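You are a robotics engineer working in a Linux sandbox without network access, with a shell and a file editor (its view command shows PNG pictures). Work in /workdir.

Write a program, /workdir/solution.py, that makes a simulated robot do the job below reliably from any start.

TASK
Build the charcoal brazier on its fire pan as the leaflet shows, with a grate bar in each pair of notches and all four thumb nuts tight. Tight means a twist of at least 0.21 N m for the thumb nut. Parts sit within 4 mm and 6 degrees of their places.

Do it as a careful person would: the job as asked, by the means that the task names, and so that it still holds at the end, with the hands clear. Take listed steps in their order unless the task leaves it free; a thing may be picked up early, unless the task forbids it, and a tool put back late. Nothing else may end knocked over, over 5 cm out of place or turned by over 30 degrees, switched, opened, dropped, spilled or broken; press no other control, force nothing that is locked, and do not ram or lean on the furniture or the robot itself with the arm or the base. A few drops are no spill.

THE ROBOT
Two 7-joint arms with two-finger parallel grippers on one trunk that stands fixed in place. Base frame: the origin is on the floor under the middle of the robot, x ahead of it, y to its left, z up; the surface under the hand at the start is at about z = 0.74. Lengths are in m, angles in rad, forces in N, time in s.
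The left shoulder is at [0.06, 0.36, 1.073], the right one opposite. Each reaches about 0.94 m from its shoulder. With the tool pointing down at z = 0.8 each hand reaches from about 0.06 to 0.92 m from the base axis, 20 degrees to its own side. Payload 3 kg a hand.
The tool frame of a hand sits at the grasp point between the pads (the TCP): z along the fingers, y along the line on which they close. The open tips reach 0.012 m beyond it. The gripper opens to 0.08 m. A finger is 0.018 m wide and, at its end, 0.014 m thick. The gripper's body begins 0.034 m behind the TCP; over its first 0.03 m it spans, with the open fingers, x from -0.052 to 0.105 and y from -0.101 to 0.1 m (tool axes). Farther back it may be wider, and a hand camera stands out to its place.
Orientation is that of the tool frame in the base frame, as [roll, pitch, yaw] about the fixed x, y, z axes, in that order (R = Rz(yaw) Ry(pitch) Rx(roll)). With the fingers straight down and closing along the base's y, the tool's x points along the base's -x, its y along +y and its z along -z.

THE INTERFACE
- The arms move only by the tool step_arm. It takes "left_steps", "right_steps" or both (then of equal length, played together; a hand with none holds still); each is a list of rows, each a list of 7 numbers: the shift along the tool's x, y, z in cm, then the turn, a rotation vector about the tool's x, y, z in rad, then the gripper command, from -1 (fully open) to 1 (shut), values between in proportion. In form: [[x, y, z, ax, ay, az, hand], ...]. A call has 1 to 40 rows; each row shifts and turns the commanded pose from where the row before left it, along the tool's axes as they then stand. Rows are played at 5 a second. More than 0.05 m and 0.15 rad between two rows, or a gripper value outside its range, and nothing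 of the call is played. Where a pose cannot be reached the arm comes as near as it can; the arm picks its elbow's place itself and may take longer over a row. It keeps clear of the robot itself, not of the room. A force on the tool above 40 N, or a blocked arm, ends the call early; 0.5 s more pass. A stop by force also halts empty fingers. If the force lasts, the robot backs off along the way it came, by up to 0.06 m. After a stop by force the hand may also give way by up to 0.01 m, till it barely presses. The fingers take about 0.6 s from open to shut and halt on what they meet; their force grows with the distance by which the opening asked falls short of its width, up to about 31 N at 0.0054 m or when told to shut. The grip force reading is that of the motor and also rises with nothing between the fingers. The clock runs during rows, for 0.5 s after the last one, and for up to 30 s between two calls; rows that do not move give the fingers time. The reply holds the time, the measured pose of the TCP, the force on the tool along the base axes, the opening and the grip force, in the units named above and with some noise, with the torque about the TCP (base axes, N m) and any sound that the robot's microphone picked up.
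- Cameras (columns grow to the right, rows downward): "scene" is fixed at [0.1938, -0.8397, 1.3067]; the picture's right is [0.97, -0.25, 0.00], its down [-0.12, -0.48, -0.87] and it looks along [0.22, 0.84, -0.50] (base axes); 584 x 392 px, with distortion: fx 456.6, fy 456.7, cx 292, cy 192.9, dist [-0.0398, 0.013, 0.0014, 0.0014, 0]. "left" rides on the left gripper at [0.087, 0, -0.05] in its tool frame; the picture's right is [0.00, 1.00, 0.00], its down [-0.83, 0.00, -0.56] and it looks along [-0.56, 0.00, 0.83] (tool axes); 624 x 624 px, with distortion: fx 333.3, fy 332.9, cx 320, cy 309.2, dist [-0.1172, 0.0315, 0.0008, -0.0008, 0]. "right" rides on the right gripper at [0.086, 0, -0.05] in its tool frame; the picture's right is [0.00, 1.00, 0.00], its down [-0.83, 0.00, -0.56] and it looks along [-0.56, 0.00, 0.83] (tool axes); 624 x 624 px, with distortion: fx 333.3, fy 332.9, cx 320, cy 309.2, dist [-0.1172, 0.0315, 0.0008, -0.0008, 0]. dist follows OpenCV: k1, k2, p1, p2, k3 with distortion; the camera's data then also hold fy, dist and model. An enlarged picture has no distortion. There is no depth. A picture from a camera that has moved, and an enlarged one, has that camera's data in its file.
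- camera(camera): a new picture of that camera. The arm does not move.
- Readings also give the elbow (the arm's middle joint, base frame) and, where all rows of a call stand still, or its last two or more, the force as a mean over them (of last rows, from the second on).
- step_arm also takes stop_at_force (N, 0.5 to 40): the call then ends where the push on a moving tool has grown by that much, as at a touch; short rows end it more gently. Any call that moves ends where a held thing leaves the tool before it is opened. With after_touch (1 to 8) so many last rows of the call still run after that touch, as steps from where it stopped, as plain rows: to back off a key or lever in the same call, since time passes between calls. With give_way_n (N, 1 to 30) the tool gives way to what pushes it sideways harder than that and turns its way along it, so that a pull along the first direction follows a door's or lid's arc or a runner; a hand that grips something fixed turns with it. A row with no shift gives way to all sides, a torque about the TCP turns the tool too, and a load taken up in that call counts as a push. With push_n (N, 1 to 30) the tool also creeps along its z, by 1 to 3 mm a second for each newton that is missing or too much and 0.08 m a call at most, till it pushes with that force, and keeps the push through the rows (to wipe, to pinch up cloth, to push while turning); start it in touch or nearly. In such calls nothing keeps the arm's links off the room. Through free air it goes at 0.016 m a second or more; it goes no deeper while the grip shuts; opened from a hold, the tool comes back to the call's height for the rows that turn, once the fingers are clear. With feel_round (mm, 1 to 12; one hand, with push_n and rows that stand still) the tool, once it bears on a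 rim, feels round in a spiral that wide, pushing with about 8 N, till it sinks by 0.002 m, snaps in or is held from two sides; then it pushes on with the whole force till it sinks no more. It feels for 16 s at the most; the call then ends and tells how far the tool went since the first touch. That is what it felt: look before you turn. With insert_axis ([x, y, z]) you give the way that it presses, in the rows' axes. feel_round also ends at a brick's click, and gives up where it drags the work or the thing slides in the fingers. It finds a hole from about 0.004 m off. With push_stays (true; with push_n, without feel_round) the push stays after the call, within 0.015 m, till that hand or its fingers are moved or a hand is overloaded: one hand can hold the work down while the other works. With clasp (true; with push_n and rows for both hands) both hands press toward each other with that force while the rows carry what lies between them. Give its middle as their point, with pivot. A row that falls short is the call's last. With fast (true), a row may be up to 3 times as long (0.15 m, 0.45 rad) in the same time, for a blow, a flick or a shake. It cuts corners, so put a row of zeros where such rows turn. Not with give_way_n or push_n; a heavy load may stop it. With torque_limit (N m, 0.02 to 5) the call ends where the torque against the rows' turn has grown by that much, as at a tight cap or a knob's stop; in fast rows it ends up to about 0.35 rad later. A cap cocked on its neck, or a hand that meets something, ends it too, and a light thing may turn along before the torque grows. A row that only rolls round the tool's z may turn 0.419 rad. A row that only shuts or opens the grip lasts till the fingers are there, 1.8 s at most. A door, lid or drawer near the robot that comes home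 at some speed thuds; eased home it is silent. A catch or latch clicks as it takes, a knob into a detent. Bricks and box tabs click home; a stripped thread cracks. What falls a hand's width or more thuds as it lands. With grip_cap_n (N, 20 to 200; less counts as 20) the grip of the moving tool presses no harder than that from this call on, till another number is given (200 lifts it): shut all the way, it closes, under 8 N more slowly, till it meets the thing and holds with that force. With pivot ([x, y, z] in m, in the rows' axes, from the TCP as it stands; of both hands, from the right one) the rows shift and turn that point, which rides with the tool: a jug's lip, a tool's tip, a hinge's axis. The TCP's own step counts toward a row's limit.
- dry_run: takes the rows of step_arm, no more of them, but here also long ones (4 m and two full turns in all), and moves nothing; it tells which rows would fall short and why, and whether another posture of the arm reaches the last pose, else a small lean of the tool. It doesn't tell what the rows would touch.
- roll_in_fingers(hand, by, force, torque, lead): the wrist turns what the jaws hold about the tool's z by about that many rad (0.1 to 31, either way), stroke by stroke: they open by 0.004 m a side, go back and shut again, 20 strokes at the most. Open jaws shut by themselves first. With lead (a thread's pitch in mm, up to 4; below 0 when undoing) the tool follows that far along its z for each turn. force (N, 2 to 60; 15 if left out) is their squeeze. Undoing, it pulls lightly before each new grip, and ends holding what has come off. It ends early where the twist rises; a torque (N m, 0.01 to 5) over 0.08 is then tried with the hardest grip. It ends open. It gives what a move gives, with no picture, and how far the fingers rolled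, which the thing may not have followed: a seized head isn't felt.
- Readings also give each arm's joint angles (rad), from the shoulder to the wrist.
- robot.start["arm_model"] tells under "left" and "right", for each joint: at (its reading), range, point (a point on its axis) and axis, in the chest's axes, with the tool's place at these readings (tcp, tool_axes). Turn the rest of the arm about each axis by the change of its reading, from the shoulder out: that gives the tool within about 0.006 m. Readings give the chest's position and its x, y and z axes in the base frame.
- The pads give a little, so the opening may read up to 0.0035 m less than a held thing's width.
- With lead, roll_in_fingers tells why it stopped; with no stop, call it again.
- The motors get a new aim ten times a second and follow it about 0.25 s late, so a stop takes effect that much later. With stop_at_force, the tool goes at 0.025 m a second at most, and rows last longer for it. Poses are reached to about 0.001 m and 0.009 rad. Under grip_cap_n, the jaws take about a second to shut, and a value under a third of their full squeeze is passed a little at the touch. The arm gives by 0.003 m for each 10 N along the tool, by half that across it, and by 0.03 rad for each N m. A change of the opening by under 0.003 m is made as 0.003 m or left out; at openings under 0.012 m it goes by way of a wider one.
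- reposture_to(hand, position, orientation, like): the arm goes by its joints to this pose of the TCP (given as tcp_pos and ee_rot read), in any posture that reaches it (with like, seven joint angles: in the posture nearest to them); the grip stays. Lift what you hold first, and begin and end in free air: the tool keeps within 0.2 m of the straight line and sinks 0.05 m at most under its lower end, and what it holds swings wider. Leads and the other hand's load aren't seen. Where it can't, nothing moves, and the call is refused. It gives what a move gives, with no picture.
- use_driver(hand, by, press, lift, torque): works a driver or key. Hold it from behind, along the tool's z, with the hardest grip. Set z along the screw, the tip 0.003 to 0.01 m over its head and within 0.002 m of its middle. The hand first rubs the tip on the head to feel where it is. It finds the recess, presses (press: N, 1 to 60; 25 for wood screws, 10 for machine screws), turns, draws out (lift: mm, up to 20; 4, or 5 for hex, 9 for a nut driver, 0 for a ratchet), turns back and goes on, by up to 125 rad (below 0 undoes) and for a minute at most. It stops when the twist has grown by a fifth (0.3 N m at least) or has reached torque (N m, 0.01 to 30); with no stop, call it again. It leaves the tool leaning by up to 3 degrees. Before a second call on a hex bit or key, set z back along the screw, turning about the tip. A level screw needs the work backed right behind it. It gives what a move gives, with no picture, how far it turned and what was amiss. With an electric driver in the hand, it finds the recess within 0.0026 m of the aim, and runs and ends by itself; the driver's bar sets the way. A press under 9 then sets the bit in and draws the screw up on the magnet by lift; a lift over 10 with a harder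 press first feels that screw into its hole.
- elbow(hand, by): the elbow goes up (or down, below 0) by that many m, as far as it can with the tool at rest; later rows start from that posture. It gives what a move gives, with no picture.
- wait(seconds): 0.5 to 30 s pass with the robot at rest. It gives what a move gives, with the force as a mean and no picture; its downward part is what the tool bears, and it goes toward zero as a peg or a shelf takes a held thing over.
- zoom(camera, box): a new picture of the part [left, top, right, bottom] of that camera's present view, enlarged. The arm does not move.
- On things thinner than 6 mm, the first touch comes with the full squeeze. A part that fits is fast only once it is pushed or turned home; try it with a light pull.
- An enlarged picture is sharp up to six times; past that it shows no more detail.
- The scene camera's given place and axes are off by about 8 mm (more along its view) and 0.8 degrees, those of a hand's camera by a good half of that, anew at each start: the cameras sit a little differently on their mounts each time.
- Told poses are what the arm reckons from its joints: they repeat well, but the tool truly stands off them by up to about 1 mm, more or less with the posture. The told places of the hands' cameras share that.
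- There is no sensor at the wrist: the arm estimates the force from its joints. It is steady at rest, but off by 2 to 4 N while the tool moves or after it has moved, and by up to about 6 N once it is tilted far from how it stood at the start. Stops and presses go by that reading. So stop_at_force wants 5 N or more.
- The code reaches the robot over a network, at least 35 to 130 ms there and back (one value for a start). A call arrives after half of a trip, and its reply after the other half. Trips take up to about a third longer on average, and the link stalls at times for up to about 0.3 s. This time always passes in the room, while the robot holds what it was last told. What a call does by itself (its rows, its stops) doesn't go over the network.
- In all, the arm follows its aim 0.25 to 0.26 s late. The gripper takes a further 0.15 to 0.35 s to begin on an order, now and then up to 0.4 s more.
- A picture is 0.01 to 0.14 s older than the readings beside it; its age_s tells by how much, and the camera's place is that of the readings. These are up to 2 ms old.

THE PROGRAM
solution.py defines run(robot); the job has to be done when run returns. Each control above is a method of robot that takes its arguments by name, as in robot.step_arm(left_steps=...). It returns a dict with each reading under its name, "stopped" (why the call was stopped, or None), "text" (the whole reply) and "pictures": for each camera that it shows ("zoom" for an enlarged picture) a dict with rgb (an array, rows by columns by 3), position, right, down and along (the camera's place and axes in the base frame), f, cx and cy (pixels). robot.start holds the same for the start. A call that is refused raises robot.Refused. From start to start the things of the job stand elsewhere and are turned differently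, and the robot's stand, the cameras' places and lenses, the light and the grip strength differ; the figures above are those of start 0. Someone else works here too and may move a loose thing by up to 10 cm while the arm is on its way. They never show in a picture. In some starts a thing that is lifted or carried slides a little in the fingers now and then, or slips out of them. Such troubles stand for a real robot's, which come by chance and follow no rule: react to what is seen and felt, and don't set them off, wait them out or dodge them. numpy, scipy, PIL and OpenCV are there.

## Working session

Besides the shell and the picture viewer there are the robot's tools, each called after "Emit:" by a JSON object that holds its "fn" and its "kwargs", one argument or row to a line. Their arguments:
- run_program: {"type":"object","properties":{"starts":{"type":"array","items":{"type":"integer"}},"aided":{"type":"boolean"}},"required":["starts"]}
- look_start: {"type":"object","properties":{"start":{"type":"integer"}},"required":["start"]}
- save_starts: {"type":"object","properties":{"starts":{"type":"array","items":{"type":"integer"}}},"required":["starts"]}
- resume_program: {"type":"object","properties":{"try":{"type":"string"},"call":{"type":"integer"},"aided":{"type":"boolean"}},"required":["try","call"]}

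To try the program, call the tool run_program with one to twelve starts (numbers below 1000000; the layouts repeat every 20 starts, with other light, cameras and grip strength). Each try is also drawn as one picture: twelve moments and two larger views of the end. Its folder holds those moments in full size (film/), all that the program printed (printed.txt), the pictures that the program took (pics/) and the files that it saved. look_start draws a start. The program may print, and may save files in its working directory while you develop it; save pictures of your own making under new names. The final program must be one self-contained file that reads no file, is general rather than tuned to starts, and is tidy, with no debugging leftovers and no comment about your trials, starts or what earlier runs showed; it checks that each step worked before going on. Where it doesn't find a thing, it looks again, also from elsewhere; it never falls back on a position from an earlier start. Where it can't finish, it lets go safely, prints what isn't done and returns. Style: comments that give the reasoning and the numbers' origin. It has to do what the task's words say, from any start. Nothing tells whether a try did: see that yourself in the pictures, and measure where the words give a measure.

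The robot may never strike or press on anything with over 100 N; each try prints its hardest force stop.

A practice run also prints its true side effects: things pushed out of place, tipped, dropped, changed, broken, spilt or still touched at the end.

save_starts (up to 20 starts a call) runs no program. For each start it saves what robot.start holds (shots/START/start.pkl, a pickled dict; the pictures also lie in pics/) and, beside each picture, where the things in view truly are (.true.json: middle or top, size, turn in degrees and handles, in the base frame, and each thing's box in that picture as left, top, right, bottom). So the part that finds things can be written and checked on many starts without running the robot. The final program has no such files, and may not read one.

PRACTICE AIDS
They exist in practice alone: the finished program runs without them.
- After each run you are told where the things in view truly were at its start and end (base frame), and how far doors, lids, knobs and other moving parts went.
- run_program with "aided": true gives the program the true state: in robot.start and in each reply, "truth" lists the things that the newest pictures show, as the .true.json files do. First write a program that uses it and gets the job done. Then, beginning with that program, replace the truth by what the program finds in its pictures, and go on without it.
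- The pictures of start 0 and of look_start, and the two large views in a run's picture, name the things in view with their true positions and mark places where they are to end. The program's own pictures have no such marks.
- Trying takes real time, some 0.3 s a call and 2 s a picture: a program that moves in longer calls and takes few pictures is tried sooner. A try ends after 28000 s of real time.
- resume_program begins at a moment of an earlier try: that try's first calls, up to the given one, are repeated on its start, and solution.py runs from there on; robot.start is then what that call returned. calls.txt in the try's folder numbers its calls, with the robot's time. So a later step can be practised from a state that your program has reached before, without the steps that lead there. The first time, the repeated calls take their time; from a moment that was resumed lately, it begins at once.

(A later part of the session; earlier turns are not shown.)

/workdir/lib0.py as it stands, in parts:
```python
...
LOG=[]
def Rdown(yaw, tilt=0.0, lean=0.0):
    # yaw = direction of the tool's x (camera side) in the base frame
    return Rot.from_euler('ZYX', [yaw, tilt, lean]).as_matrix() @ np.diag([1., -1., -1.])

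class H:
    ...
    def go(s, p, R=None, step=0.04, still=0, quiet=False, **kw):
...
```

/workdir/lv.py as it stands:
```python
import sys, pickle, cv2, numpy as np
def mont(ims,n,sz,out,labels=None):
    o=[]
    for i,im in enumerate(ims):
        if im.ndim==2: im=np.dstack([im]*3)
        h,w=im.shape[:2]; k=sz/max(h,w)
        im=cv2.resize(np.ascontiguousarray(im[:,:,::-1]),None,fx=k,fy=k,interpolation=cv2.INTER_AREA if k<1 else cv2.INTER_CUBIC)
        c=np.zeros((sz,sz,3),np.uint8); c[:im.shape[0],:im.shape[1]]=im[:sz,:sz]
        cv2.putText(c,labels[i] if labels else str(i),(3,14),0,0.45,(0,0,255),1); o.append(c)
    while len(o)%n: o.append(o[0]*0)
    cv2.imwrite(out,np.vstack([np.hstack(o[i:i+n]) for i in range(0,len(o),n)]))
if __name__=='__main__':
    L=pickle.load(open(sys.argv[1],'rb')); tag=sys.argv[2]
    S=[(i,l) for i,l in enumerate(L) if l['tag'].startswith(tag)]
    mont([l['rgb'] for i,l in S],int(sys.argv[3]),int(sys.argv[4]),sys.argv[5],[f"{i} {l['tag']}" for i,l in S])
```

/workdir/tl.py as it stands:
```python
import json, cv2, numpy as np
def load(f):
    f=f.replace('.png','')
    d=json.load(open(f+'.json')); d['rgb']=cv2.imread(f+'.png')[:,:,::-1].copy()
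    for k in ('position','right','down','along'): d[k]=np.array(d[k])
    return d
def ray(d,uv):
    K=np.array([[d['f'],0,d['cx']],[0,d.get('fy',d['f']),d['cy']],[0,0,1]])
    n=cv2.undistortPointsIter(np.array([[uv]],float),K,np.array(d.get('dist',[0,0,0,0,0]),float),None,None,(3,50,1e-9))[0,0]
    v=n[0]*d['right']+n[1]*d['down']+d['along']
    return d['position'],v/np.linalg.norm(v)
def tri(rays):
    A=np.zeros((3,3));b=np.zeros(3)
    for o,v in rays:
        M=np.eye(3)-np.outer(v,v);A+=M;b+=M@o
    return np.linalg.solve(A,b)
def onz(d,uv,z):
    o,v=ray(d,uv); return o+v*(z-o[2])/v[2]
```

View /workdir/tmp/a.png

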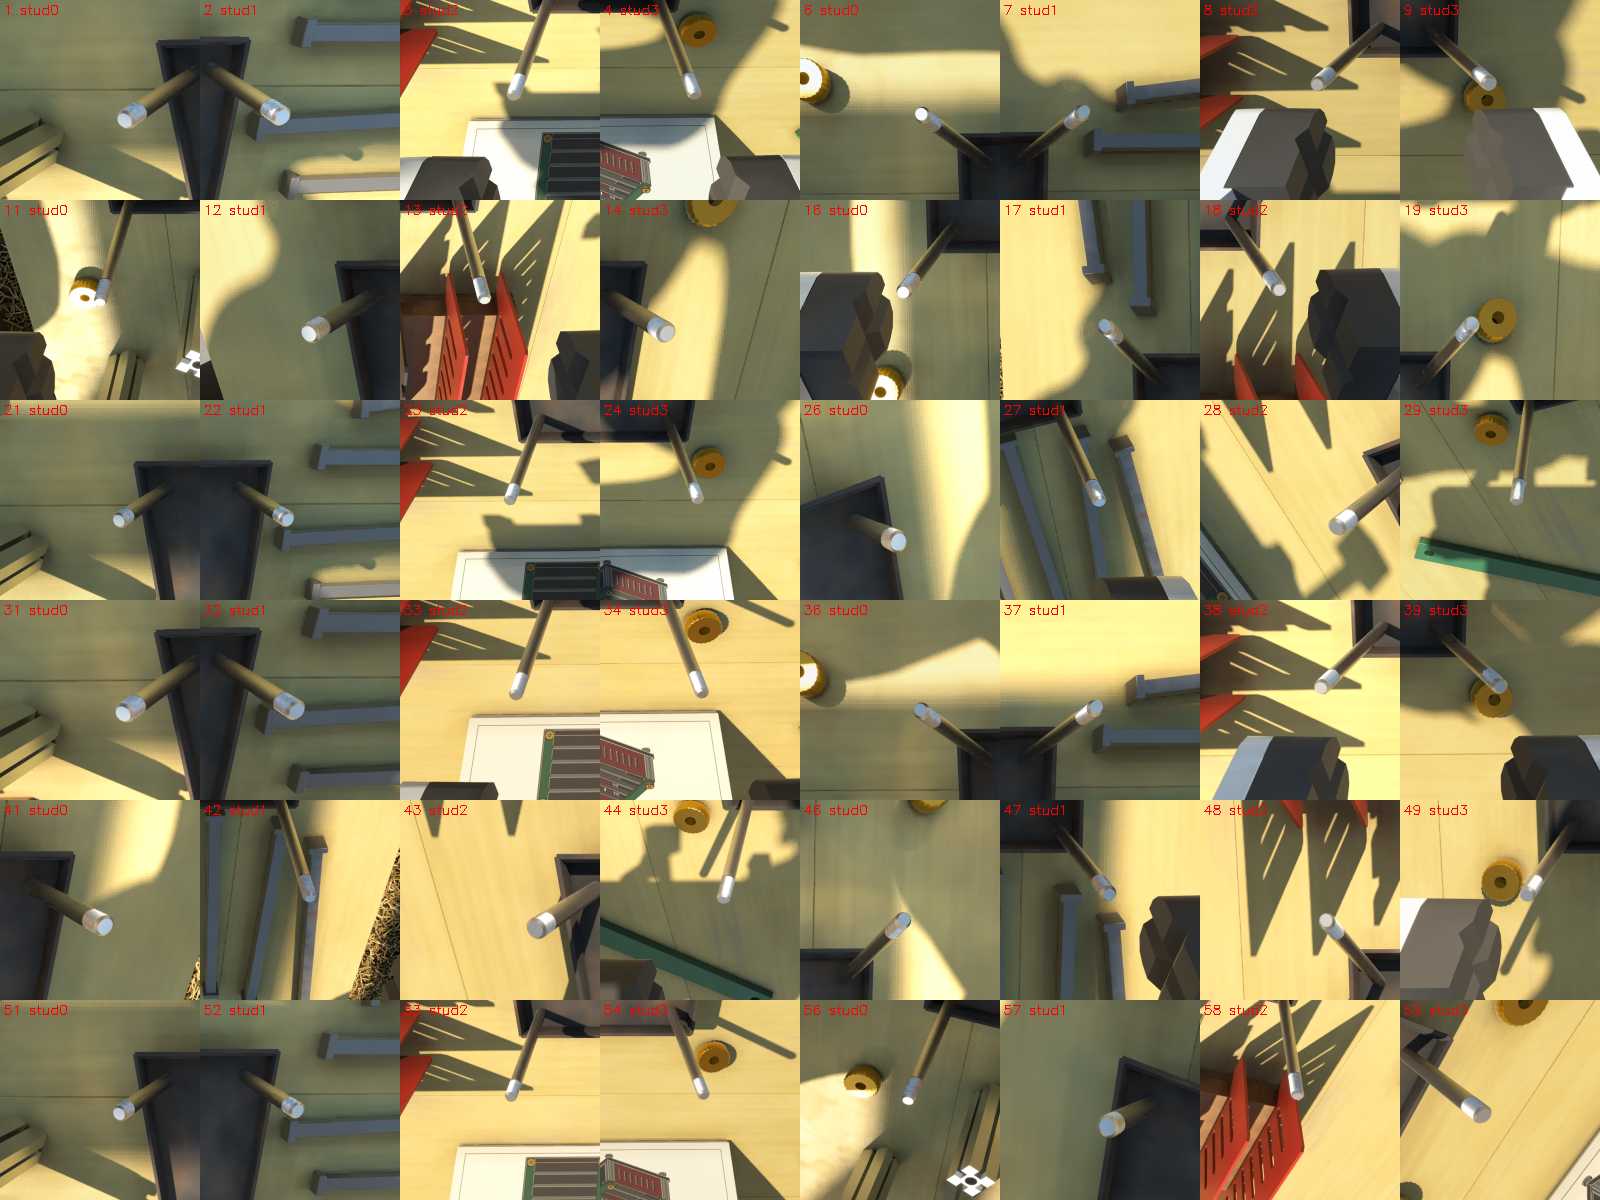

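View /workdir/tmp/b.png

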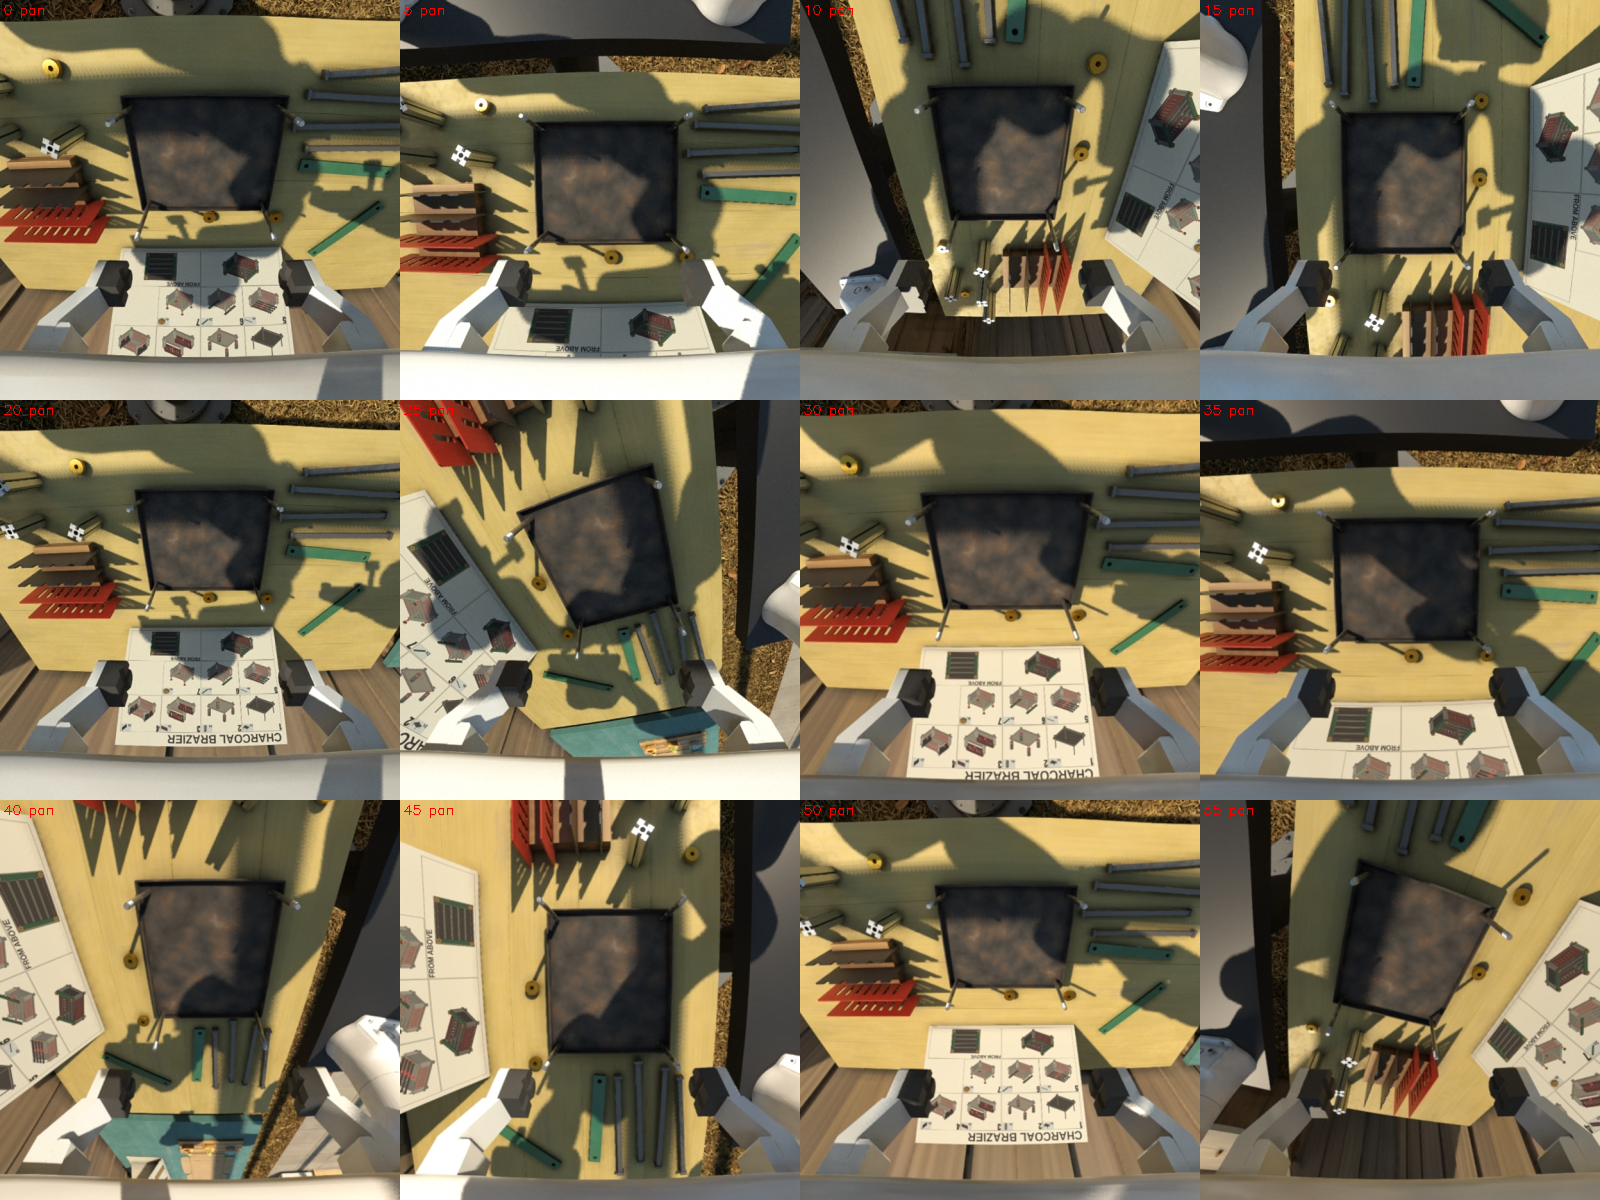

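```bash
cd /workdir; python3 -c "
import pickle
from lv import *
from tl import *
L=pickle.load(open('runs/005_start1/log.pkl','rb'))
print({k:v for k,v in L[1].items() if k!='rgb'}); print({k:v for k,v in L[0].items() if k!='rgb'})
ids=[1,2,12,14,26,28,41,43,42,3,57,59]
ims=[]
for i in ids:
    l=L[i]; k=int(l['tag'][-1]); P=np.array([0.455+(-1,-1,1,1)[k]*.095,0.11+(-1,1,-1,1)[k]*.115,0.872])
    d=P-l['position']; u=l['f']*(d@l['right'])/(d@l['along'])+l['cx']; v=l['f']*(d@l['down'])/(d@l['along'])+l['cy']
    ims.append(cv2.getRectSubPix(l['rgb'],(240,240),(u,v)))
mont(ims,4,400,'tmp/a.png')
mont([l['rgb'] for l in L if l['tag']=='fingers'],4,450,'tmp/b.png')
"
```

```text
{'position': array([0.2987, 0.1112, 1.1193]), 'right': array([-1.2e-03,  1.0e+00,  6.0e-04]), 'down': array([8.270e-01, 6.000e-04, 5.623e-01]), 'along': array([ 0.5623,  0.0012, -0.827 ]), 'f': 1749.1, 'cx': 1217.1, 'cy': 1005.6, 'age_s': 0.026, 'tag': 'stud0', 'hand': 'left', 'p': array([0.385 , 0.1102, 1.0696]), 'R': array([[-9.99997824e-01, -5.93468198e-04,  1.99975673e-03],
       [-5.92652370e-04,  9.99999741e-01,  4.08531634e-04],
       [-1.99999867e-03,  4.07345584e-04, -9.99997917e-01]]), 'w': 0.0801, 'q': [0.504, -0.421, 0.141, 2.506, 0.065, 1.054, 0.602], 'box': [105, 133, 209, 237]}
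{'position': array([0.2987, 0.1112, 1.1193]), 'right': array([-1.2e-03,  1.0e+00,  6.0e-04]), 'down': array([8.269e-01, 7.000e-04, 5.624e-01]), 'along': array([ 0.5624,  0.0012, -0.8269]), 'f': 333.3, 'cx': 320.0, 'cy': 309.2, 'fy': 332.9, 'dist': array([-0.1172,  0.0315,  0.0008, -0.0008,  0.    ]), 'model': 'radial', 'age_s': 0.032, 'tag': 'pan', 'hand': 'left', 'p': array([0.385 , 0.1102, 1.0696]), 'R': array([[-9.99997824e-01, -5.93468198e-04,  1.99975673e-03],
       [-5.92652370e-04,  9.99999741e-01,  4.08531634e-04],
       [-1.99999867e-03,  4.07345584e-04, -9.99997917e-01]]), 'w': 0.0801, 'q': [0.504, -0.421, 0.141, 2.506, 0.065, 1.054, 0.602]}
```

View /workdir/tmp/a.png

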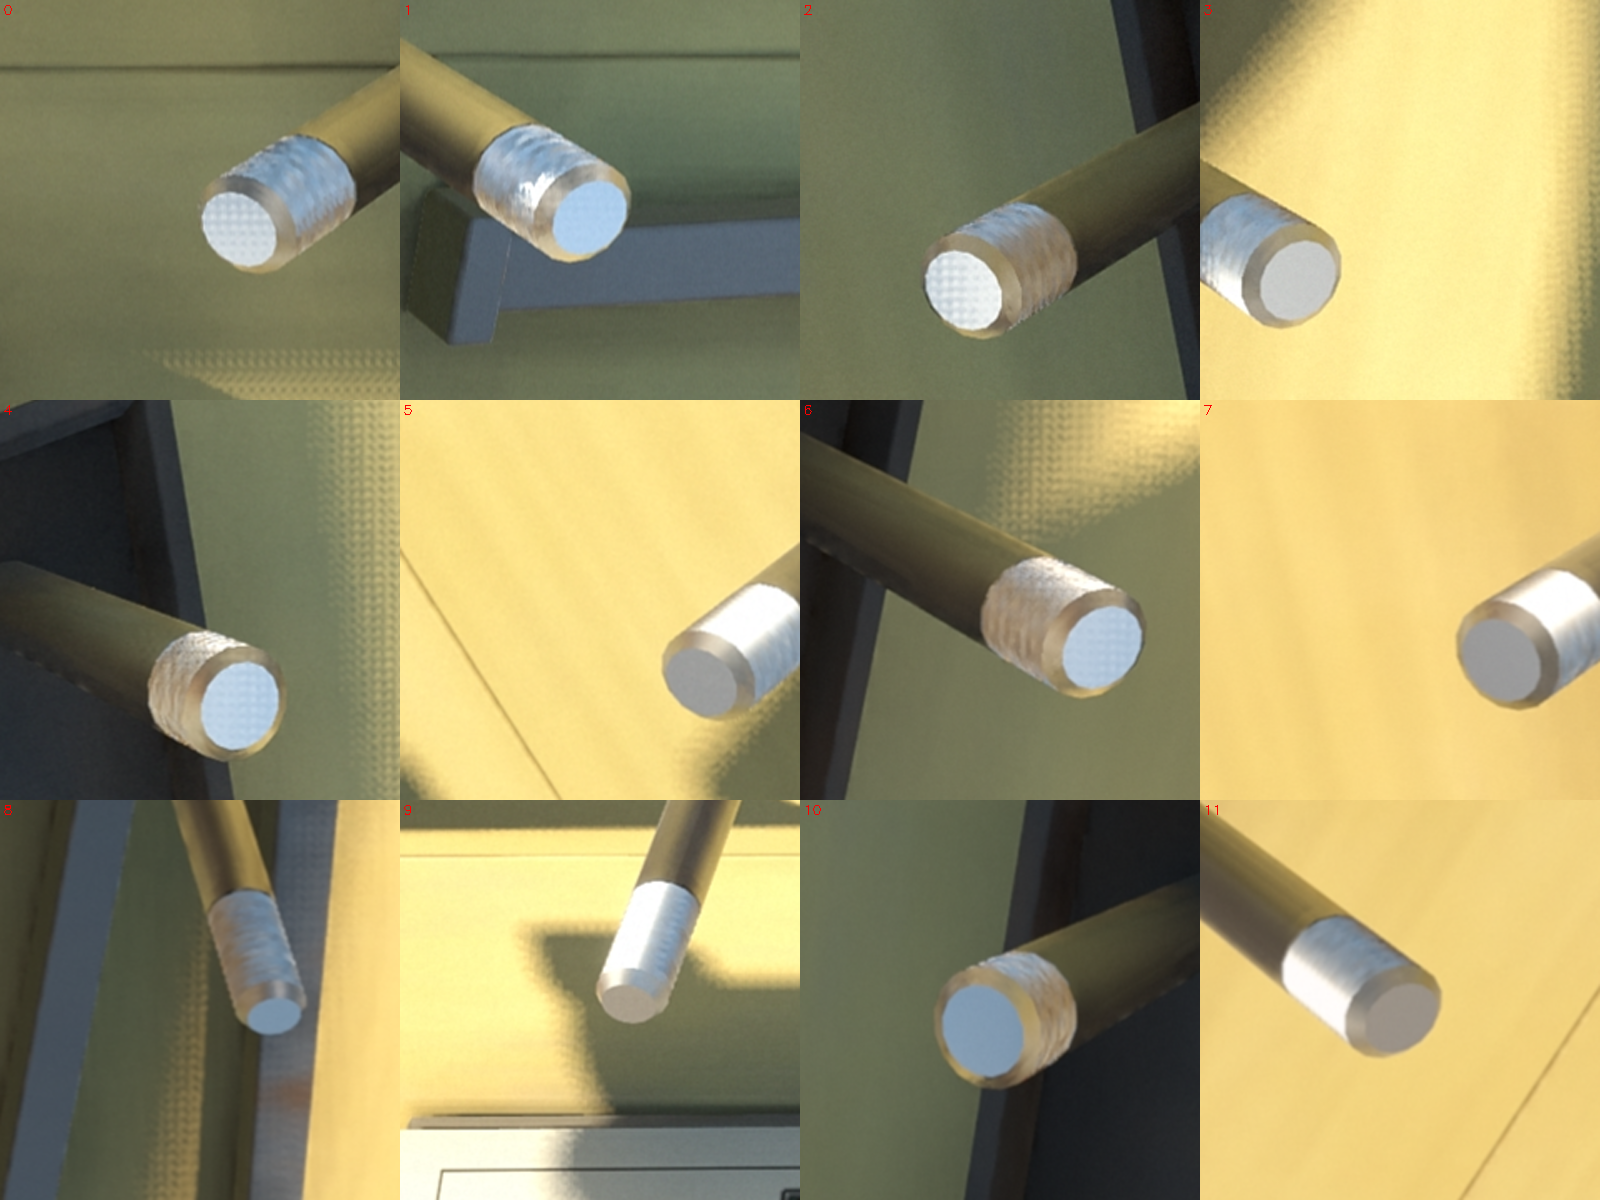

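View /workdir/tmp/b.png

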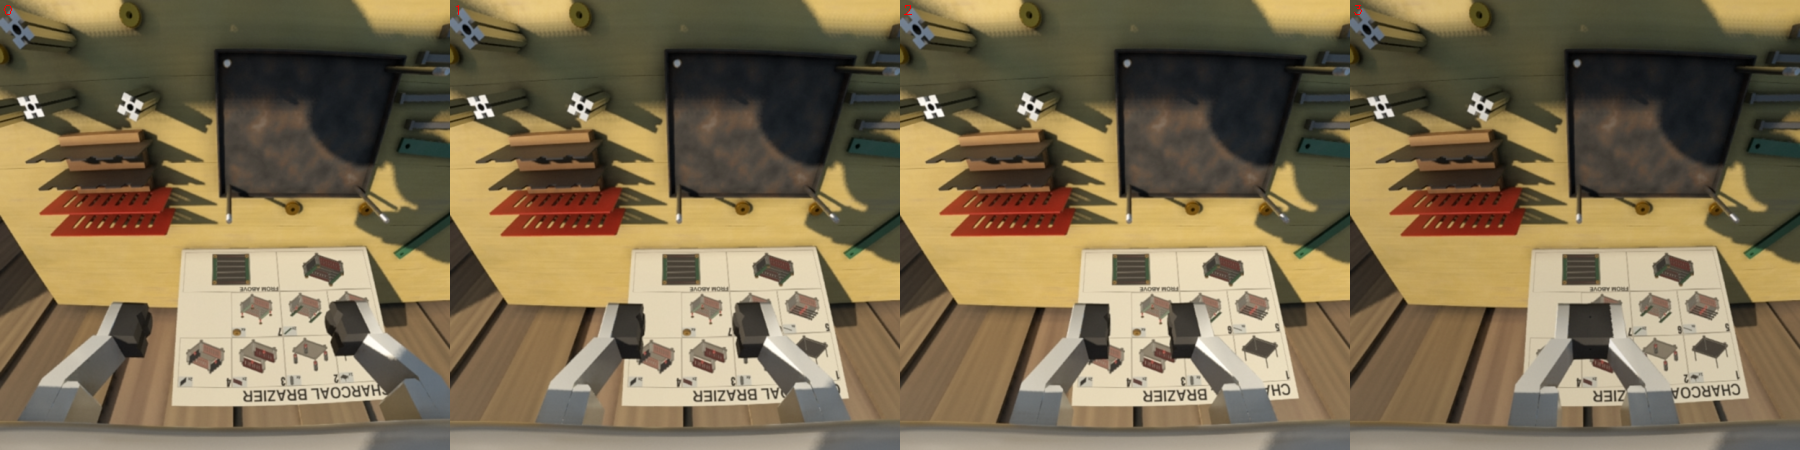

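```bash
cd /workdir; cat > ba0.py <<'EOF'
import pickle, numpy as np, cv2
from scipy.spatial.transform import Rotation as Rot
from scipy.optimize import least_squares
from scipy.ndimage import map_coordinates
np.set_printoptions(precision=4, suppress=True, linewidth=200)
L=pickle.load(open('runs/005_start1/log.pkl','rb'))
def proj(l,P,m=np.zeros(6),fs=1):
    A=np.array([l['right'],l['down'],l['along']]).T
    A=Rot.from_matrix(A).as_matrix()
    R=A@Rot.from_rotvec(m[:3]).as_matrix(); c=l['position']+A@m[3:6]
    q=(P-c)@R; x=q[...,0]/q[...,2]*fs; y=q[...,1]/q[...,2]*fs
    if 'dist' in l:
        k1,k2,p1,p2,k3=l['dist']; r2=x*x+y*y; k=1+k1*r2+k2*r2*r2
        x,y=x*k+2*p1*x*y+p2*(r2+2*x*x), y*k+p1*(r2+2*y*y)+2*p2*x*y
    return np.stack([l['f']*x+l['cx'],l.get('fy',l['f'])*y+l['cy']],-1)
def field(l,s=1.0):
    im=np.log(cv2.GaussianBlur(l['rgb'].astype(np.float32),(0,0),s)+20)
    gx=cv2.Sobel(im,-1,1,0)/8; gy=cv2.Sobel(im,-1,0,1)/8
    a=(gx*gx).sum(2); b=(gy*gy).sum(2); c=(gx*gy).sum(2)
    n=a+b+(0.03/s)**2
    return (a-b)/n, 2*c/n
th=np.linspace(0,2*np.pi,48,endpoint=False)
circ=np.stack([np.cos(th),np.sin(th),0*th],1)
obs=[]
for i,l in enumerate(L):
    if not l['tag'].startswith('stud'): continue
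    k=int(l['tag'][-1]); P=np.array([0.455+(-1,-1,1,1)[k]*.095,0.11+(-1,1,-1,1)[k]*.115,0.872])
    F0,F1=field(l)
    best=None
    for r in (0.0029,0.003,0.0031):
        uv=proj(l,P+r*circ); c0=proj(l,P); t=np.roll(uv,-1,0)-np.roll(uv,1,0); a=np.arctan2(t[:,0],-t[:,1])
        K0=np.zeros((101,101),np.float32);K1=K0.copy()
        for (u,v),aa in zip(uv-c0+50,a):
            for du in (0,1):
              for dv in (0,1):
                w=(1-abs(int(u)+du-u))*(1-abs(int(v)+dv-v))
                K0[int(v)+dv,int(u)+du]+=w*np.cos(2*aa);K1[int(v)+dv,int(u)+du]+=w*np.sin(2*aa)
        S=(cv2.filter2D(F0,-1,K0)+cv2.filter2D(F1,-1,K1))/48
        yy,xx=np.mgrid[:624,:624]; S[(xx-c0[0])**2+(yy-c0[1])**2>110**2]=0
        v,u=np.unravel_index(S.argmax(),S.shape)
        if best is None or S.max()>best[0]: best=(S.max(),u,v,r,uv-c0)
    # refine centre by radial edge search
    im=np.log(cv2.GaussianBlur(l['rgb'].astype(np.float32),(0,0),0.8)+20)
    c=np.array(best[1:3],float); sc=1
    for it in range(3):
        d=best[4]; t=np.roll(d,-1,0)-np.roll(d,1,0); n=np.stack([t[:,1],-t[:,0]],1); n/=np.linalg.norm(n,axis=1)[:,None]
        s=np.arange(-2.5,2.6,0.25); pts=c+d[:,None]*sc+n[:,None]*s[None,:,None]
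        prof=np.stack([map_coordinates(im[...,j],[pts[...,1],pts[...,0]],order=3) for j in range(3)],-1)
        g=np.linalg.norm(np.gradient(prof,axis=1),axis=2); off=s[g.argmax(1)]
        r=least_squares(lambda x:(n@x[:2]+x[2]*(d*n).sum(1))-off,np.zeros(3),loss='cauchy',f_scale=0.4)
        c+=r.x[:2]; sc+=r.x[2]
    obs.append((i,k,c,best[0],best[3]*sc))
print(np.round([o[3] for o in obs],2)); print(np.round([o[4]*1000 for o in obs],2))
def res(x,free):
    out=[]
    for i,k,c,_,_ in obs:
        l=L[i]; m=x[:6] if l['hand']=='left' else x[6:12]
        P=x[12:24].reshape(4,3)[k]
        dep=(P-l['position'])@l['along']
        out.append((proj(l,P,m,1+free*x[24+(l['hand']!='left')])-c)/l['f']*dep*1000)
    return np.concatenate(out+[x[24:]*1e-3])
x0=np.r_[np.zeros(12),np.array([[0.455+(-1,-1,1,1)[k]*.095,0.11+(-1,1,-1,1)[k]*.115,0.872] for k in range(4)]).ravel(),0,0]
for free in (0,1):
    r=least_squares(res,x0,args=(free,),loss='soft_l1',f_scale=0.3,x_scale=1e-3)
    print(r.x[:6],r.x[6:12],r.x[24:]); S=r.x[12:24].reshape(4,3); print(S)
    print(np.linalg.norm(S[0]-S[1]),np.linalg.norm(S[2]-S[3]),np.linalg.norm(S[0]-S[2]),np.linalg.norm(S[1]-S[3]))
    print(np.round(r.fun[:-2].reshape(-1,8),2)); 
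    if not free: pickle.dump((r.x,obs),open('tmp/ba.pkl','wb'))
EOF
python3 ba0.py
```

```text
[0.95 0.91 0.69 0.79 0.98 0.94 0.95 0.97 0.98 0.97 0.97 0.92 0.96 0.92 0.97 0.97 0.96 0.95 0.64 0.95 0.95 0.89 0.81 0.69 0.96 0.91 0.68 0.84 0.91 0.91 0.9  0.98 0.96 0.87 0.82 0.75 0.89 0.92 0.97
 0.98 0.97 0.92 0.63 0.75 0.98 0.93 0.86 0.75]
[2.96 2.98 2.97 2.96 2.99 2.98 3.   2.94 2.62 2.92 3.06 2.89 3.   3.   3.01 2.92 2.97 2.99 2.93 3.25 2.89 2.99 2.89 2.93 3.07 3.08 2.91 2.92 3.05 3.08 3.02 2.94 3.02 3.01 2.98 2.95 3.12 3.01 3.12
 2.94 3.08 3.1  2.96 2.94 3.1  3.03 3.07 2.99]
[-0.0008 -0.0092  0.0088  0.0025 -0.0017 -0.0112] [-0.0143 -0.0057  0.0113 -0.0019 -0.0044 -0.0058] [0. 0.]
[[ 0.3544 -0.0033  0.8779]
 [ 0.3561  0.2264  0.878 ]
 [ 0.5442 -0.0046  0.8784]
 [ 0.5466  0.2251  0.8777]]
0.22967846017421178 0.2297587172683245 0.1898368974326847 0.1904442431068565
[[ -0.53   0.25  -0.22   0.21  -0.19   0.02  -0.46   0.28]
 [ -0.13   0.11   0.28   0.14  -0.23  -0.08   0.93  -6.77]
 [  9.68   1.84   0.46   0.19   0.87   0.07   1.24  -0.16]
 [  0.45  -0.53   0.62   0.19   0.26   0.5  -10.72   2.83]
 [ -0.1   -0.21   0.12  -0.25   0.18  -0.37  -7.6   22.2 ]
 [ -0.17  -0.63  -0.04  -0.42  -0.75  -0.25  -0.69  -0.96]
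 [  0.04   0.1   -0.08   0.13   0.07   0.24  -0.18   0.08]
 [  0.18  -1.     0.15  -1.14   0.15  -1.25   3.03  -6.79]
 [ -0.23   0.87  -0.13   0.27  -0.16   1.19  -0.4    0.26]
 [  0.34   0.09   0.11   0.07   0.28   0.1   12.6    5.95]
 [ -0.    -0.07   0.06  -0.13   0.12   0.09   0.03   0.12]
 [ -0.48  -0.61  -0.74  -0.15  -0.55  -0.5   -0.17  -0.24]]
[-0.0008 -0.0091  0.0079  0.0025 -0.0016 -0.0131] [-0.0139 -0.0051  0.0104 -0.0021 -0.0044 -0.0052] [ 0.007  -0.0014]
[[ 0.3546 -0.0034  0.8779]
 [ 0.3561  0.2262  0.878 ]
 [ 0.5443 -0.0045  0.8784]
 [ 0.5464  0.2252  0.8776]]
0.22958466380809736 0.2296462547169357 0.1897532567371559 0.19032495117161302
[[ -0.38   0.31  -0.38   0.27  -0.25   0.    -0.3    0.26]
 [ -0.11   0.09   0.23   0.16  -0.2   -0.11   0.96  -6.85]
 [  9.58   1.89   0.66   0.26   1.03   0.1    1.09  -0.12]
 [  0.44  -0.55   0.71   0.18   0.3    0.42 -10.76   2.81]
 [ -0.12  -0.32   0.17  -0.37   0.04  -0.43  -7.31  22.13]
 [ -0.31  -0.46   0.07  -0.44  -0.62  -0.23  -0.74  -0.91]
 [  0.     0.07  -0.05   0.12   0.11   0.25  -0.19   0.07]
 [  0.15  -1.     0.14  -1.07   0.17  -1.18   3.05  -6.79]
 [ -0.19   0.83  -0.19   0.27  -0.19   1.16  -0.38   0.25]
 [  0.34   0.1    0.09   0.08   0.27   0.13  12.61   6.02]
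 [  0.02  -0.05   0.04  -0.08   0.2    0.1   -0.01   0.11]
 [ -0.47  -0.58  -0.71  -0.22  -0.54  -0.5   -0.13  -0.3 ]]
```

```bash
cd /workdir; cp tmp/ba.pkl tmp/ba_first.pkl; sed -e "s#P=np.array(\[0.455+(-1,-1,1,1)\[k\]\*.095,0.11+(-1,1,-1,1)\[k\]\*.115,0.872\])#X=pickle.load(open('tmp/ba_first.pkl','rb'))[0]; P=X[12:24].reshape(4,3)[k]; m=X[:6] if l['hand']=='left' else X[6:12]#" -e 's#uv=proj(l,P+r\*circ); c0=proj(l,P)#uv=proj(l,P+r*circ,m); c0=proj(l,P,m)#' -e 's#110\*\*2#14**2#' ba0.py > ba1.py; cat >> ba1.py <<'EOF'
st=pickle.load(open('shots/1/start.pkl','rb'))
def chain(hand,q):
    m=st['arm_model'][hand]; R=np.eye(3); t=np.array([0,0,1.073]); ax=[];pt=[]
    for a,p,q0,qq in zip(m['axis'],m['point'],m['at'],q):
        a=np.array(a);p=np.array(p); ax.append(R@a); pt.append(R@p+t)
        Q=Rot.from_rotvec(a/np.linalg.norm(a)*(qq-q0)).as_matrix()
        t=t+R@(p-Q@p); R=R@Q
    return np.array(ax),np.array(pt),R@m['tcp']+t
CH={i:chain(L[i]['hand'],L[i]['q']) for i,*_ in obs}
print(CH[1][2],L[1]['p'])
def res2(x):
    out=[]
    for i,k,c,_,_ in obs:
        l=L[i]; le=l['hand']=='left'; m=x[:6] if le else x[6:12]
        P=x[12:24].reshape(4,3)[k]
        dq=x[24:31] if le else x[31:38]
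        ax,pt,_=CH[i]
        P=P-(np.cross(ax,P-pt)*dq[:,None]).sum(0)
        dep=(P-l['position'])@l['along']
        out.append((proj(l,P,m)-c)/l['f']*dep*1000)
    return np.concatenate(out+[x[24:]/0.002*0.1])
r=least_squares(res2,np.r_[x0[:24],np.zeros(14)],loss='soft_l1',f_scale=0.3,x_scale=1e-3)
print(r.x[:6],r.x[6:12]);print(r.x[24:]); S=r.x[12:24].reshape(4,3); print(S)
print(np.linalg.norm(S[0]-S[1]),np.linalg.norm(S[2]-S[3]),np.linalg.norm(S[0]-S[2]),np.linalg.norm(S[1]-S[3]))
print(np.round(r.fun[:-14].reshape(-1,8),2))
EOF
python3 ba1.py
```

```text
[0.96 0.9  0.69 0.79 0.98 0.93 0.95 0.82 0.76 0.97 0.97 0.92 0.96 0.93 0.97 0.86 0.97 0.95 0.64 0.69 0.96 0.89 0.81 0.7  0.97 0.91 0.69 0.85 0.91 0.91 0.9  0.88 0.96 0.87 0.82 0.76 0.9  0.92 0.97
 0.84 0.97 0.92 0.63 0.76 0.98 0.92 0.86 0.75]
[3.03 3.01 3.   2.98 3.06 3.01 3.07 3.06 3.11 3.02 3.11 3.   3.06 3.08 3.04 3.06 3.02 3.02 2.96 3.   2.99 3.04 2.99 2.99 3.03 3.04 2.93 2.93 3.02 3.04 3.03 3.08 3.04 3.06 3.13 3.01 3.08 3.03 3.1
 3.01 3.04 3.04 2.95 2.94 3.13 3.02 3.12 2.98]
[ 0.0036 -0.0028  0.0029  0.0006 -0.0003 -0.0114] [-0.0129 -0.0006  0.0046 -0.0033 -0.004  -0.0056] [0. 0.]
[[ 0.3553 -0.0039  0.8783]
 [ 0.3552  0.2257  0.8782]
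 [ 0.545  -0.0039  0.8782]
 [ 0.5448  0.2258  0.8783]]
0.22960574699101266 0.22962861056203135 0.1897738312959287 0.18966326477896872
[[-0.35  0.18 -0.3   0.07 -0.24  0.11 -0.25  0.17]
 [-0.16  0.01 -0.06  0.13 -0.16  0.12 -0.19  0.2 ]
 [ 0.57 -0.08  0.53 -0.    0.74  0.02  0.4  -0.11]
 [ 0.29 -0.11  0.52  0.12  0.36  0.04  0.34  0.09]
 [ 0.    0.08 -0.14 -0.    0.03 -0.05 -0.1   0.02]
 [-0.13 -0.49  0.02 -0.24 -0.42 -0.42 -0.13 -0.3 ]
 [-0.04  0.08  0.03  0.1  -0.04  0.15  0.    0.06]
 [-0.04 -1.24  0.08 -1.19  0.12 -1.1   0.07 -1.2 ]
 [-0.16  1.12 -0.14  0.63  0.09  1.05  0.08  0.83]
 [ 0.28  0.21  0.26  0.09  0.27  0.2   0.4   0.16]
 [-0.04 -0.02  0.13 -0.04  0.02  0.05  0.11  0.02]
 [-0.85 -0.34 -0.84 -0.34 -0.76 -0.53 -0.73 -0.25]]
[ 0.0036 -0.0027  0.0029  0.0005 -0.0002 -0.0125] [-0.0127 -0.0006  0.0045 -0.0033 -0.004  -0.0048] [ 0.0041 -0.0024]
[[ 0.3553 -0.0039  0.8783]
 [ 0.3552  0.2256  0.8782]
 [ 0.545  -0.0038  0.8782]
 [ 0.5448  0.2258  0.8782]]
0.229572159655413 0.22957870928997332 0.18971074533641244 0.1896403284796661
[[-0.24  0.21 -0.4   0.11 -0.31  0.11 -0.18  0.16]
 [-0.13  0.02 -0.09  0.16 -0.15  0.1  -0.19  0.18]
 [ 0.52 -0.06  0.67  0.04  0.81  0.05  0.35 -0.07]
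 [ 0.31 -0.13  0.59  0.12  0.38  0.01  0.35  0.11]
 [-0.01  0.01 -0.12 -0.06 -0.1  -0.07  0.02  0.  ]
 [-0.21 -0.39  0.07 -0.27 -0.33 -0.42 -0.2  -0.27]
 [-0.08  0.04  0.09  0.07  0.01  0.15 -0.04  0.05]
 [-0.05 -1.22  0.09 -1.16  0.13 -1.07  0.07 -1.16]
 [-0.11  1.03 -0.19  0.6   0.05  0.99  0.09  0.79]
 [ 0.28  0.2   0.26  0.1   0.27  0.2   0.38  0.18]
 [-0.01  0.02  0.1   0.    0.1   0.06  0.03  0.04]
 [-0.78 -0.34 -0.85 -0.44 -0.77 -0.55 -0.66 -0.29]]
[0.3853 0.1106 1.0696] [0.385  0.1102 1.0696]
[ 0.0035 -0.0003  0.0027 -0.0001 -0.0007 -0.0115] [-0.0124 -0.0006  0.0032 -0.0037 -0.0045 -0.0038]
[-0.0009  0.0023 -0.0004  0.0001  0.0004 -0.0011  0.0002  0.0029 -0.0015 -0.001  -0.0001  0.001  -0.0004  0.0002]
[[ 0.3553 -0.0036  0.8769]
 [ 0.3546  0.2262  0.8771]
 [ 0.5451 -0.003   0.8769]
 [ 0.5444  0.2268  0.877 ]]
0.22979023234930224 0.22981523974174317 0.18976935454896718 0.18988067606093348
[[-0.13  0.02 -0.15 -0.04 -0.22  0.12 -0.13  0.07]
 [-0.04 -0.04 -0.04  0.11 -0.08  0.1  -0.05  0.04]
 [ 0.04 -0.18  0.06 -0.05  0.03 -0.03  0.01 -0.11]
 [ 0.1  -0.02  0.05  0.13  0.01 -0.07 -0.03  0.03]
 [ 0.17 -0.13  0.03 -0.15  0.03 -0.11  0.02 -0.06]
 [ 0.08  0.07  0.09  0.    0.05  0.07  0.06  0.25]
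 [-0.08  0.1   0.01  0.03 -0.04  0.05 -0.01 -0.06]
 [-0.12 -0.18  0.   -0.15  0.03 -0.22 -0.11 -0.17]
 [ 0.07 -0.    0.12  0.12 -0.04 -0.02 -0.06  0.  ]
 [ 0.01  0.1  -0.06  0.14  0.08  0.05 -0.04  0.  ]
 [-0.13  0.12  0.03  0.04 -0.06  0.07  0.01  0.06]
 [ 0.18 -0.04  0.18  0.03  0.08 -0.11 -0.   -0.04]]
```

```bash
cd /workdir; cat lib0.py > solution.py; cat >> solution.py <<'EOF'
def run(robot):
    L, Rr = H(robot, 'left'), H(robot, 'right')
    T={}
    def note(rep):
        for t in rep.get('truth',[]): T[(t['name'],tuple(t['centre']))]=t
    note(robot.start)
    def shot(h,x,y):
        h.go([x+0.066,y,1.10],Rdown(np.pi,-0.33),still=1,quiet=True)
        rep=robot.camera(camera=h.n); note(rep)
        LOG.append(dict(rep['pictures'][h.n], tag='survey', hand=h.n, p=h.p.copy(), R=h.R.copy(), w=0.08, q=h.rep[h.n+'_joint angles']))
    L.go([L.cp[0],L.cp[1],1.11],quiet=True); Rr.go([Rr.cp[0],Rr.cp[1],1.11],quiet=True)
    for x,y in ((0.60,0.22),(0.36,0.22),(0.36,0.5),(0.62,0.5)): shot(L,x,y)
    for x,y in ((0.58,-0.38),(0.58,-0.1),(0.36,-0.1),(0.36,-0.38)): shot(Rr,x,y)
    pickle.dump((LOG,list(T.values()),robot.start['arm_model']), open('log.pkl','wb'))
    b=min((t for t in T.values() if t['name']=='grate bar'), key=lambda t:t['centre'][0])
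    out=[]
    for sgn in (1,-1):
        yaw=np.radians(b['yaw'])%np.pi
        if sgn<0: yaw+=np.pi
        for off,tilt,lean in ((0,0,0),):
            R=Rdown(yaw,tilt,lean); p=np.array(b['centre'])+[0,0,0.006]
            mid=np.array([0.42,0.4,1.0])
            rv=Rot.from_matrix(L.cR.T@R).as_rotvec()
            rows=[list(L.cR.T@(mid-L.cp)*100)+list(rv)+[0.4], list(R.T@(p+[0,0,0.1]-mid)*100)+[0,0,0,0.4], list(R.T@np.array([0,0,-0.1])*100)+[0,0,0,0.4]]
            rep=robot.dry_run(left_steps=rows)
            out.append(rep['text'])
    open('dry.txt','w').write(str(b['centre'])+'\n'+'\n'.join(out)+'\n'+str({k:v for k,v in rep.items() if k!='text'}))
EOF
```

```text
(no output)
```

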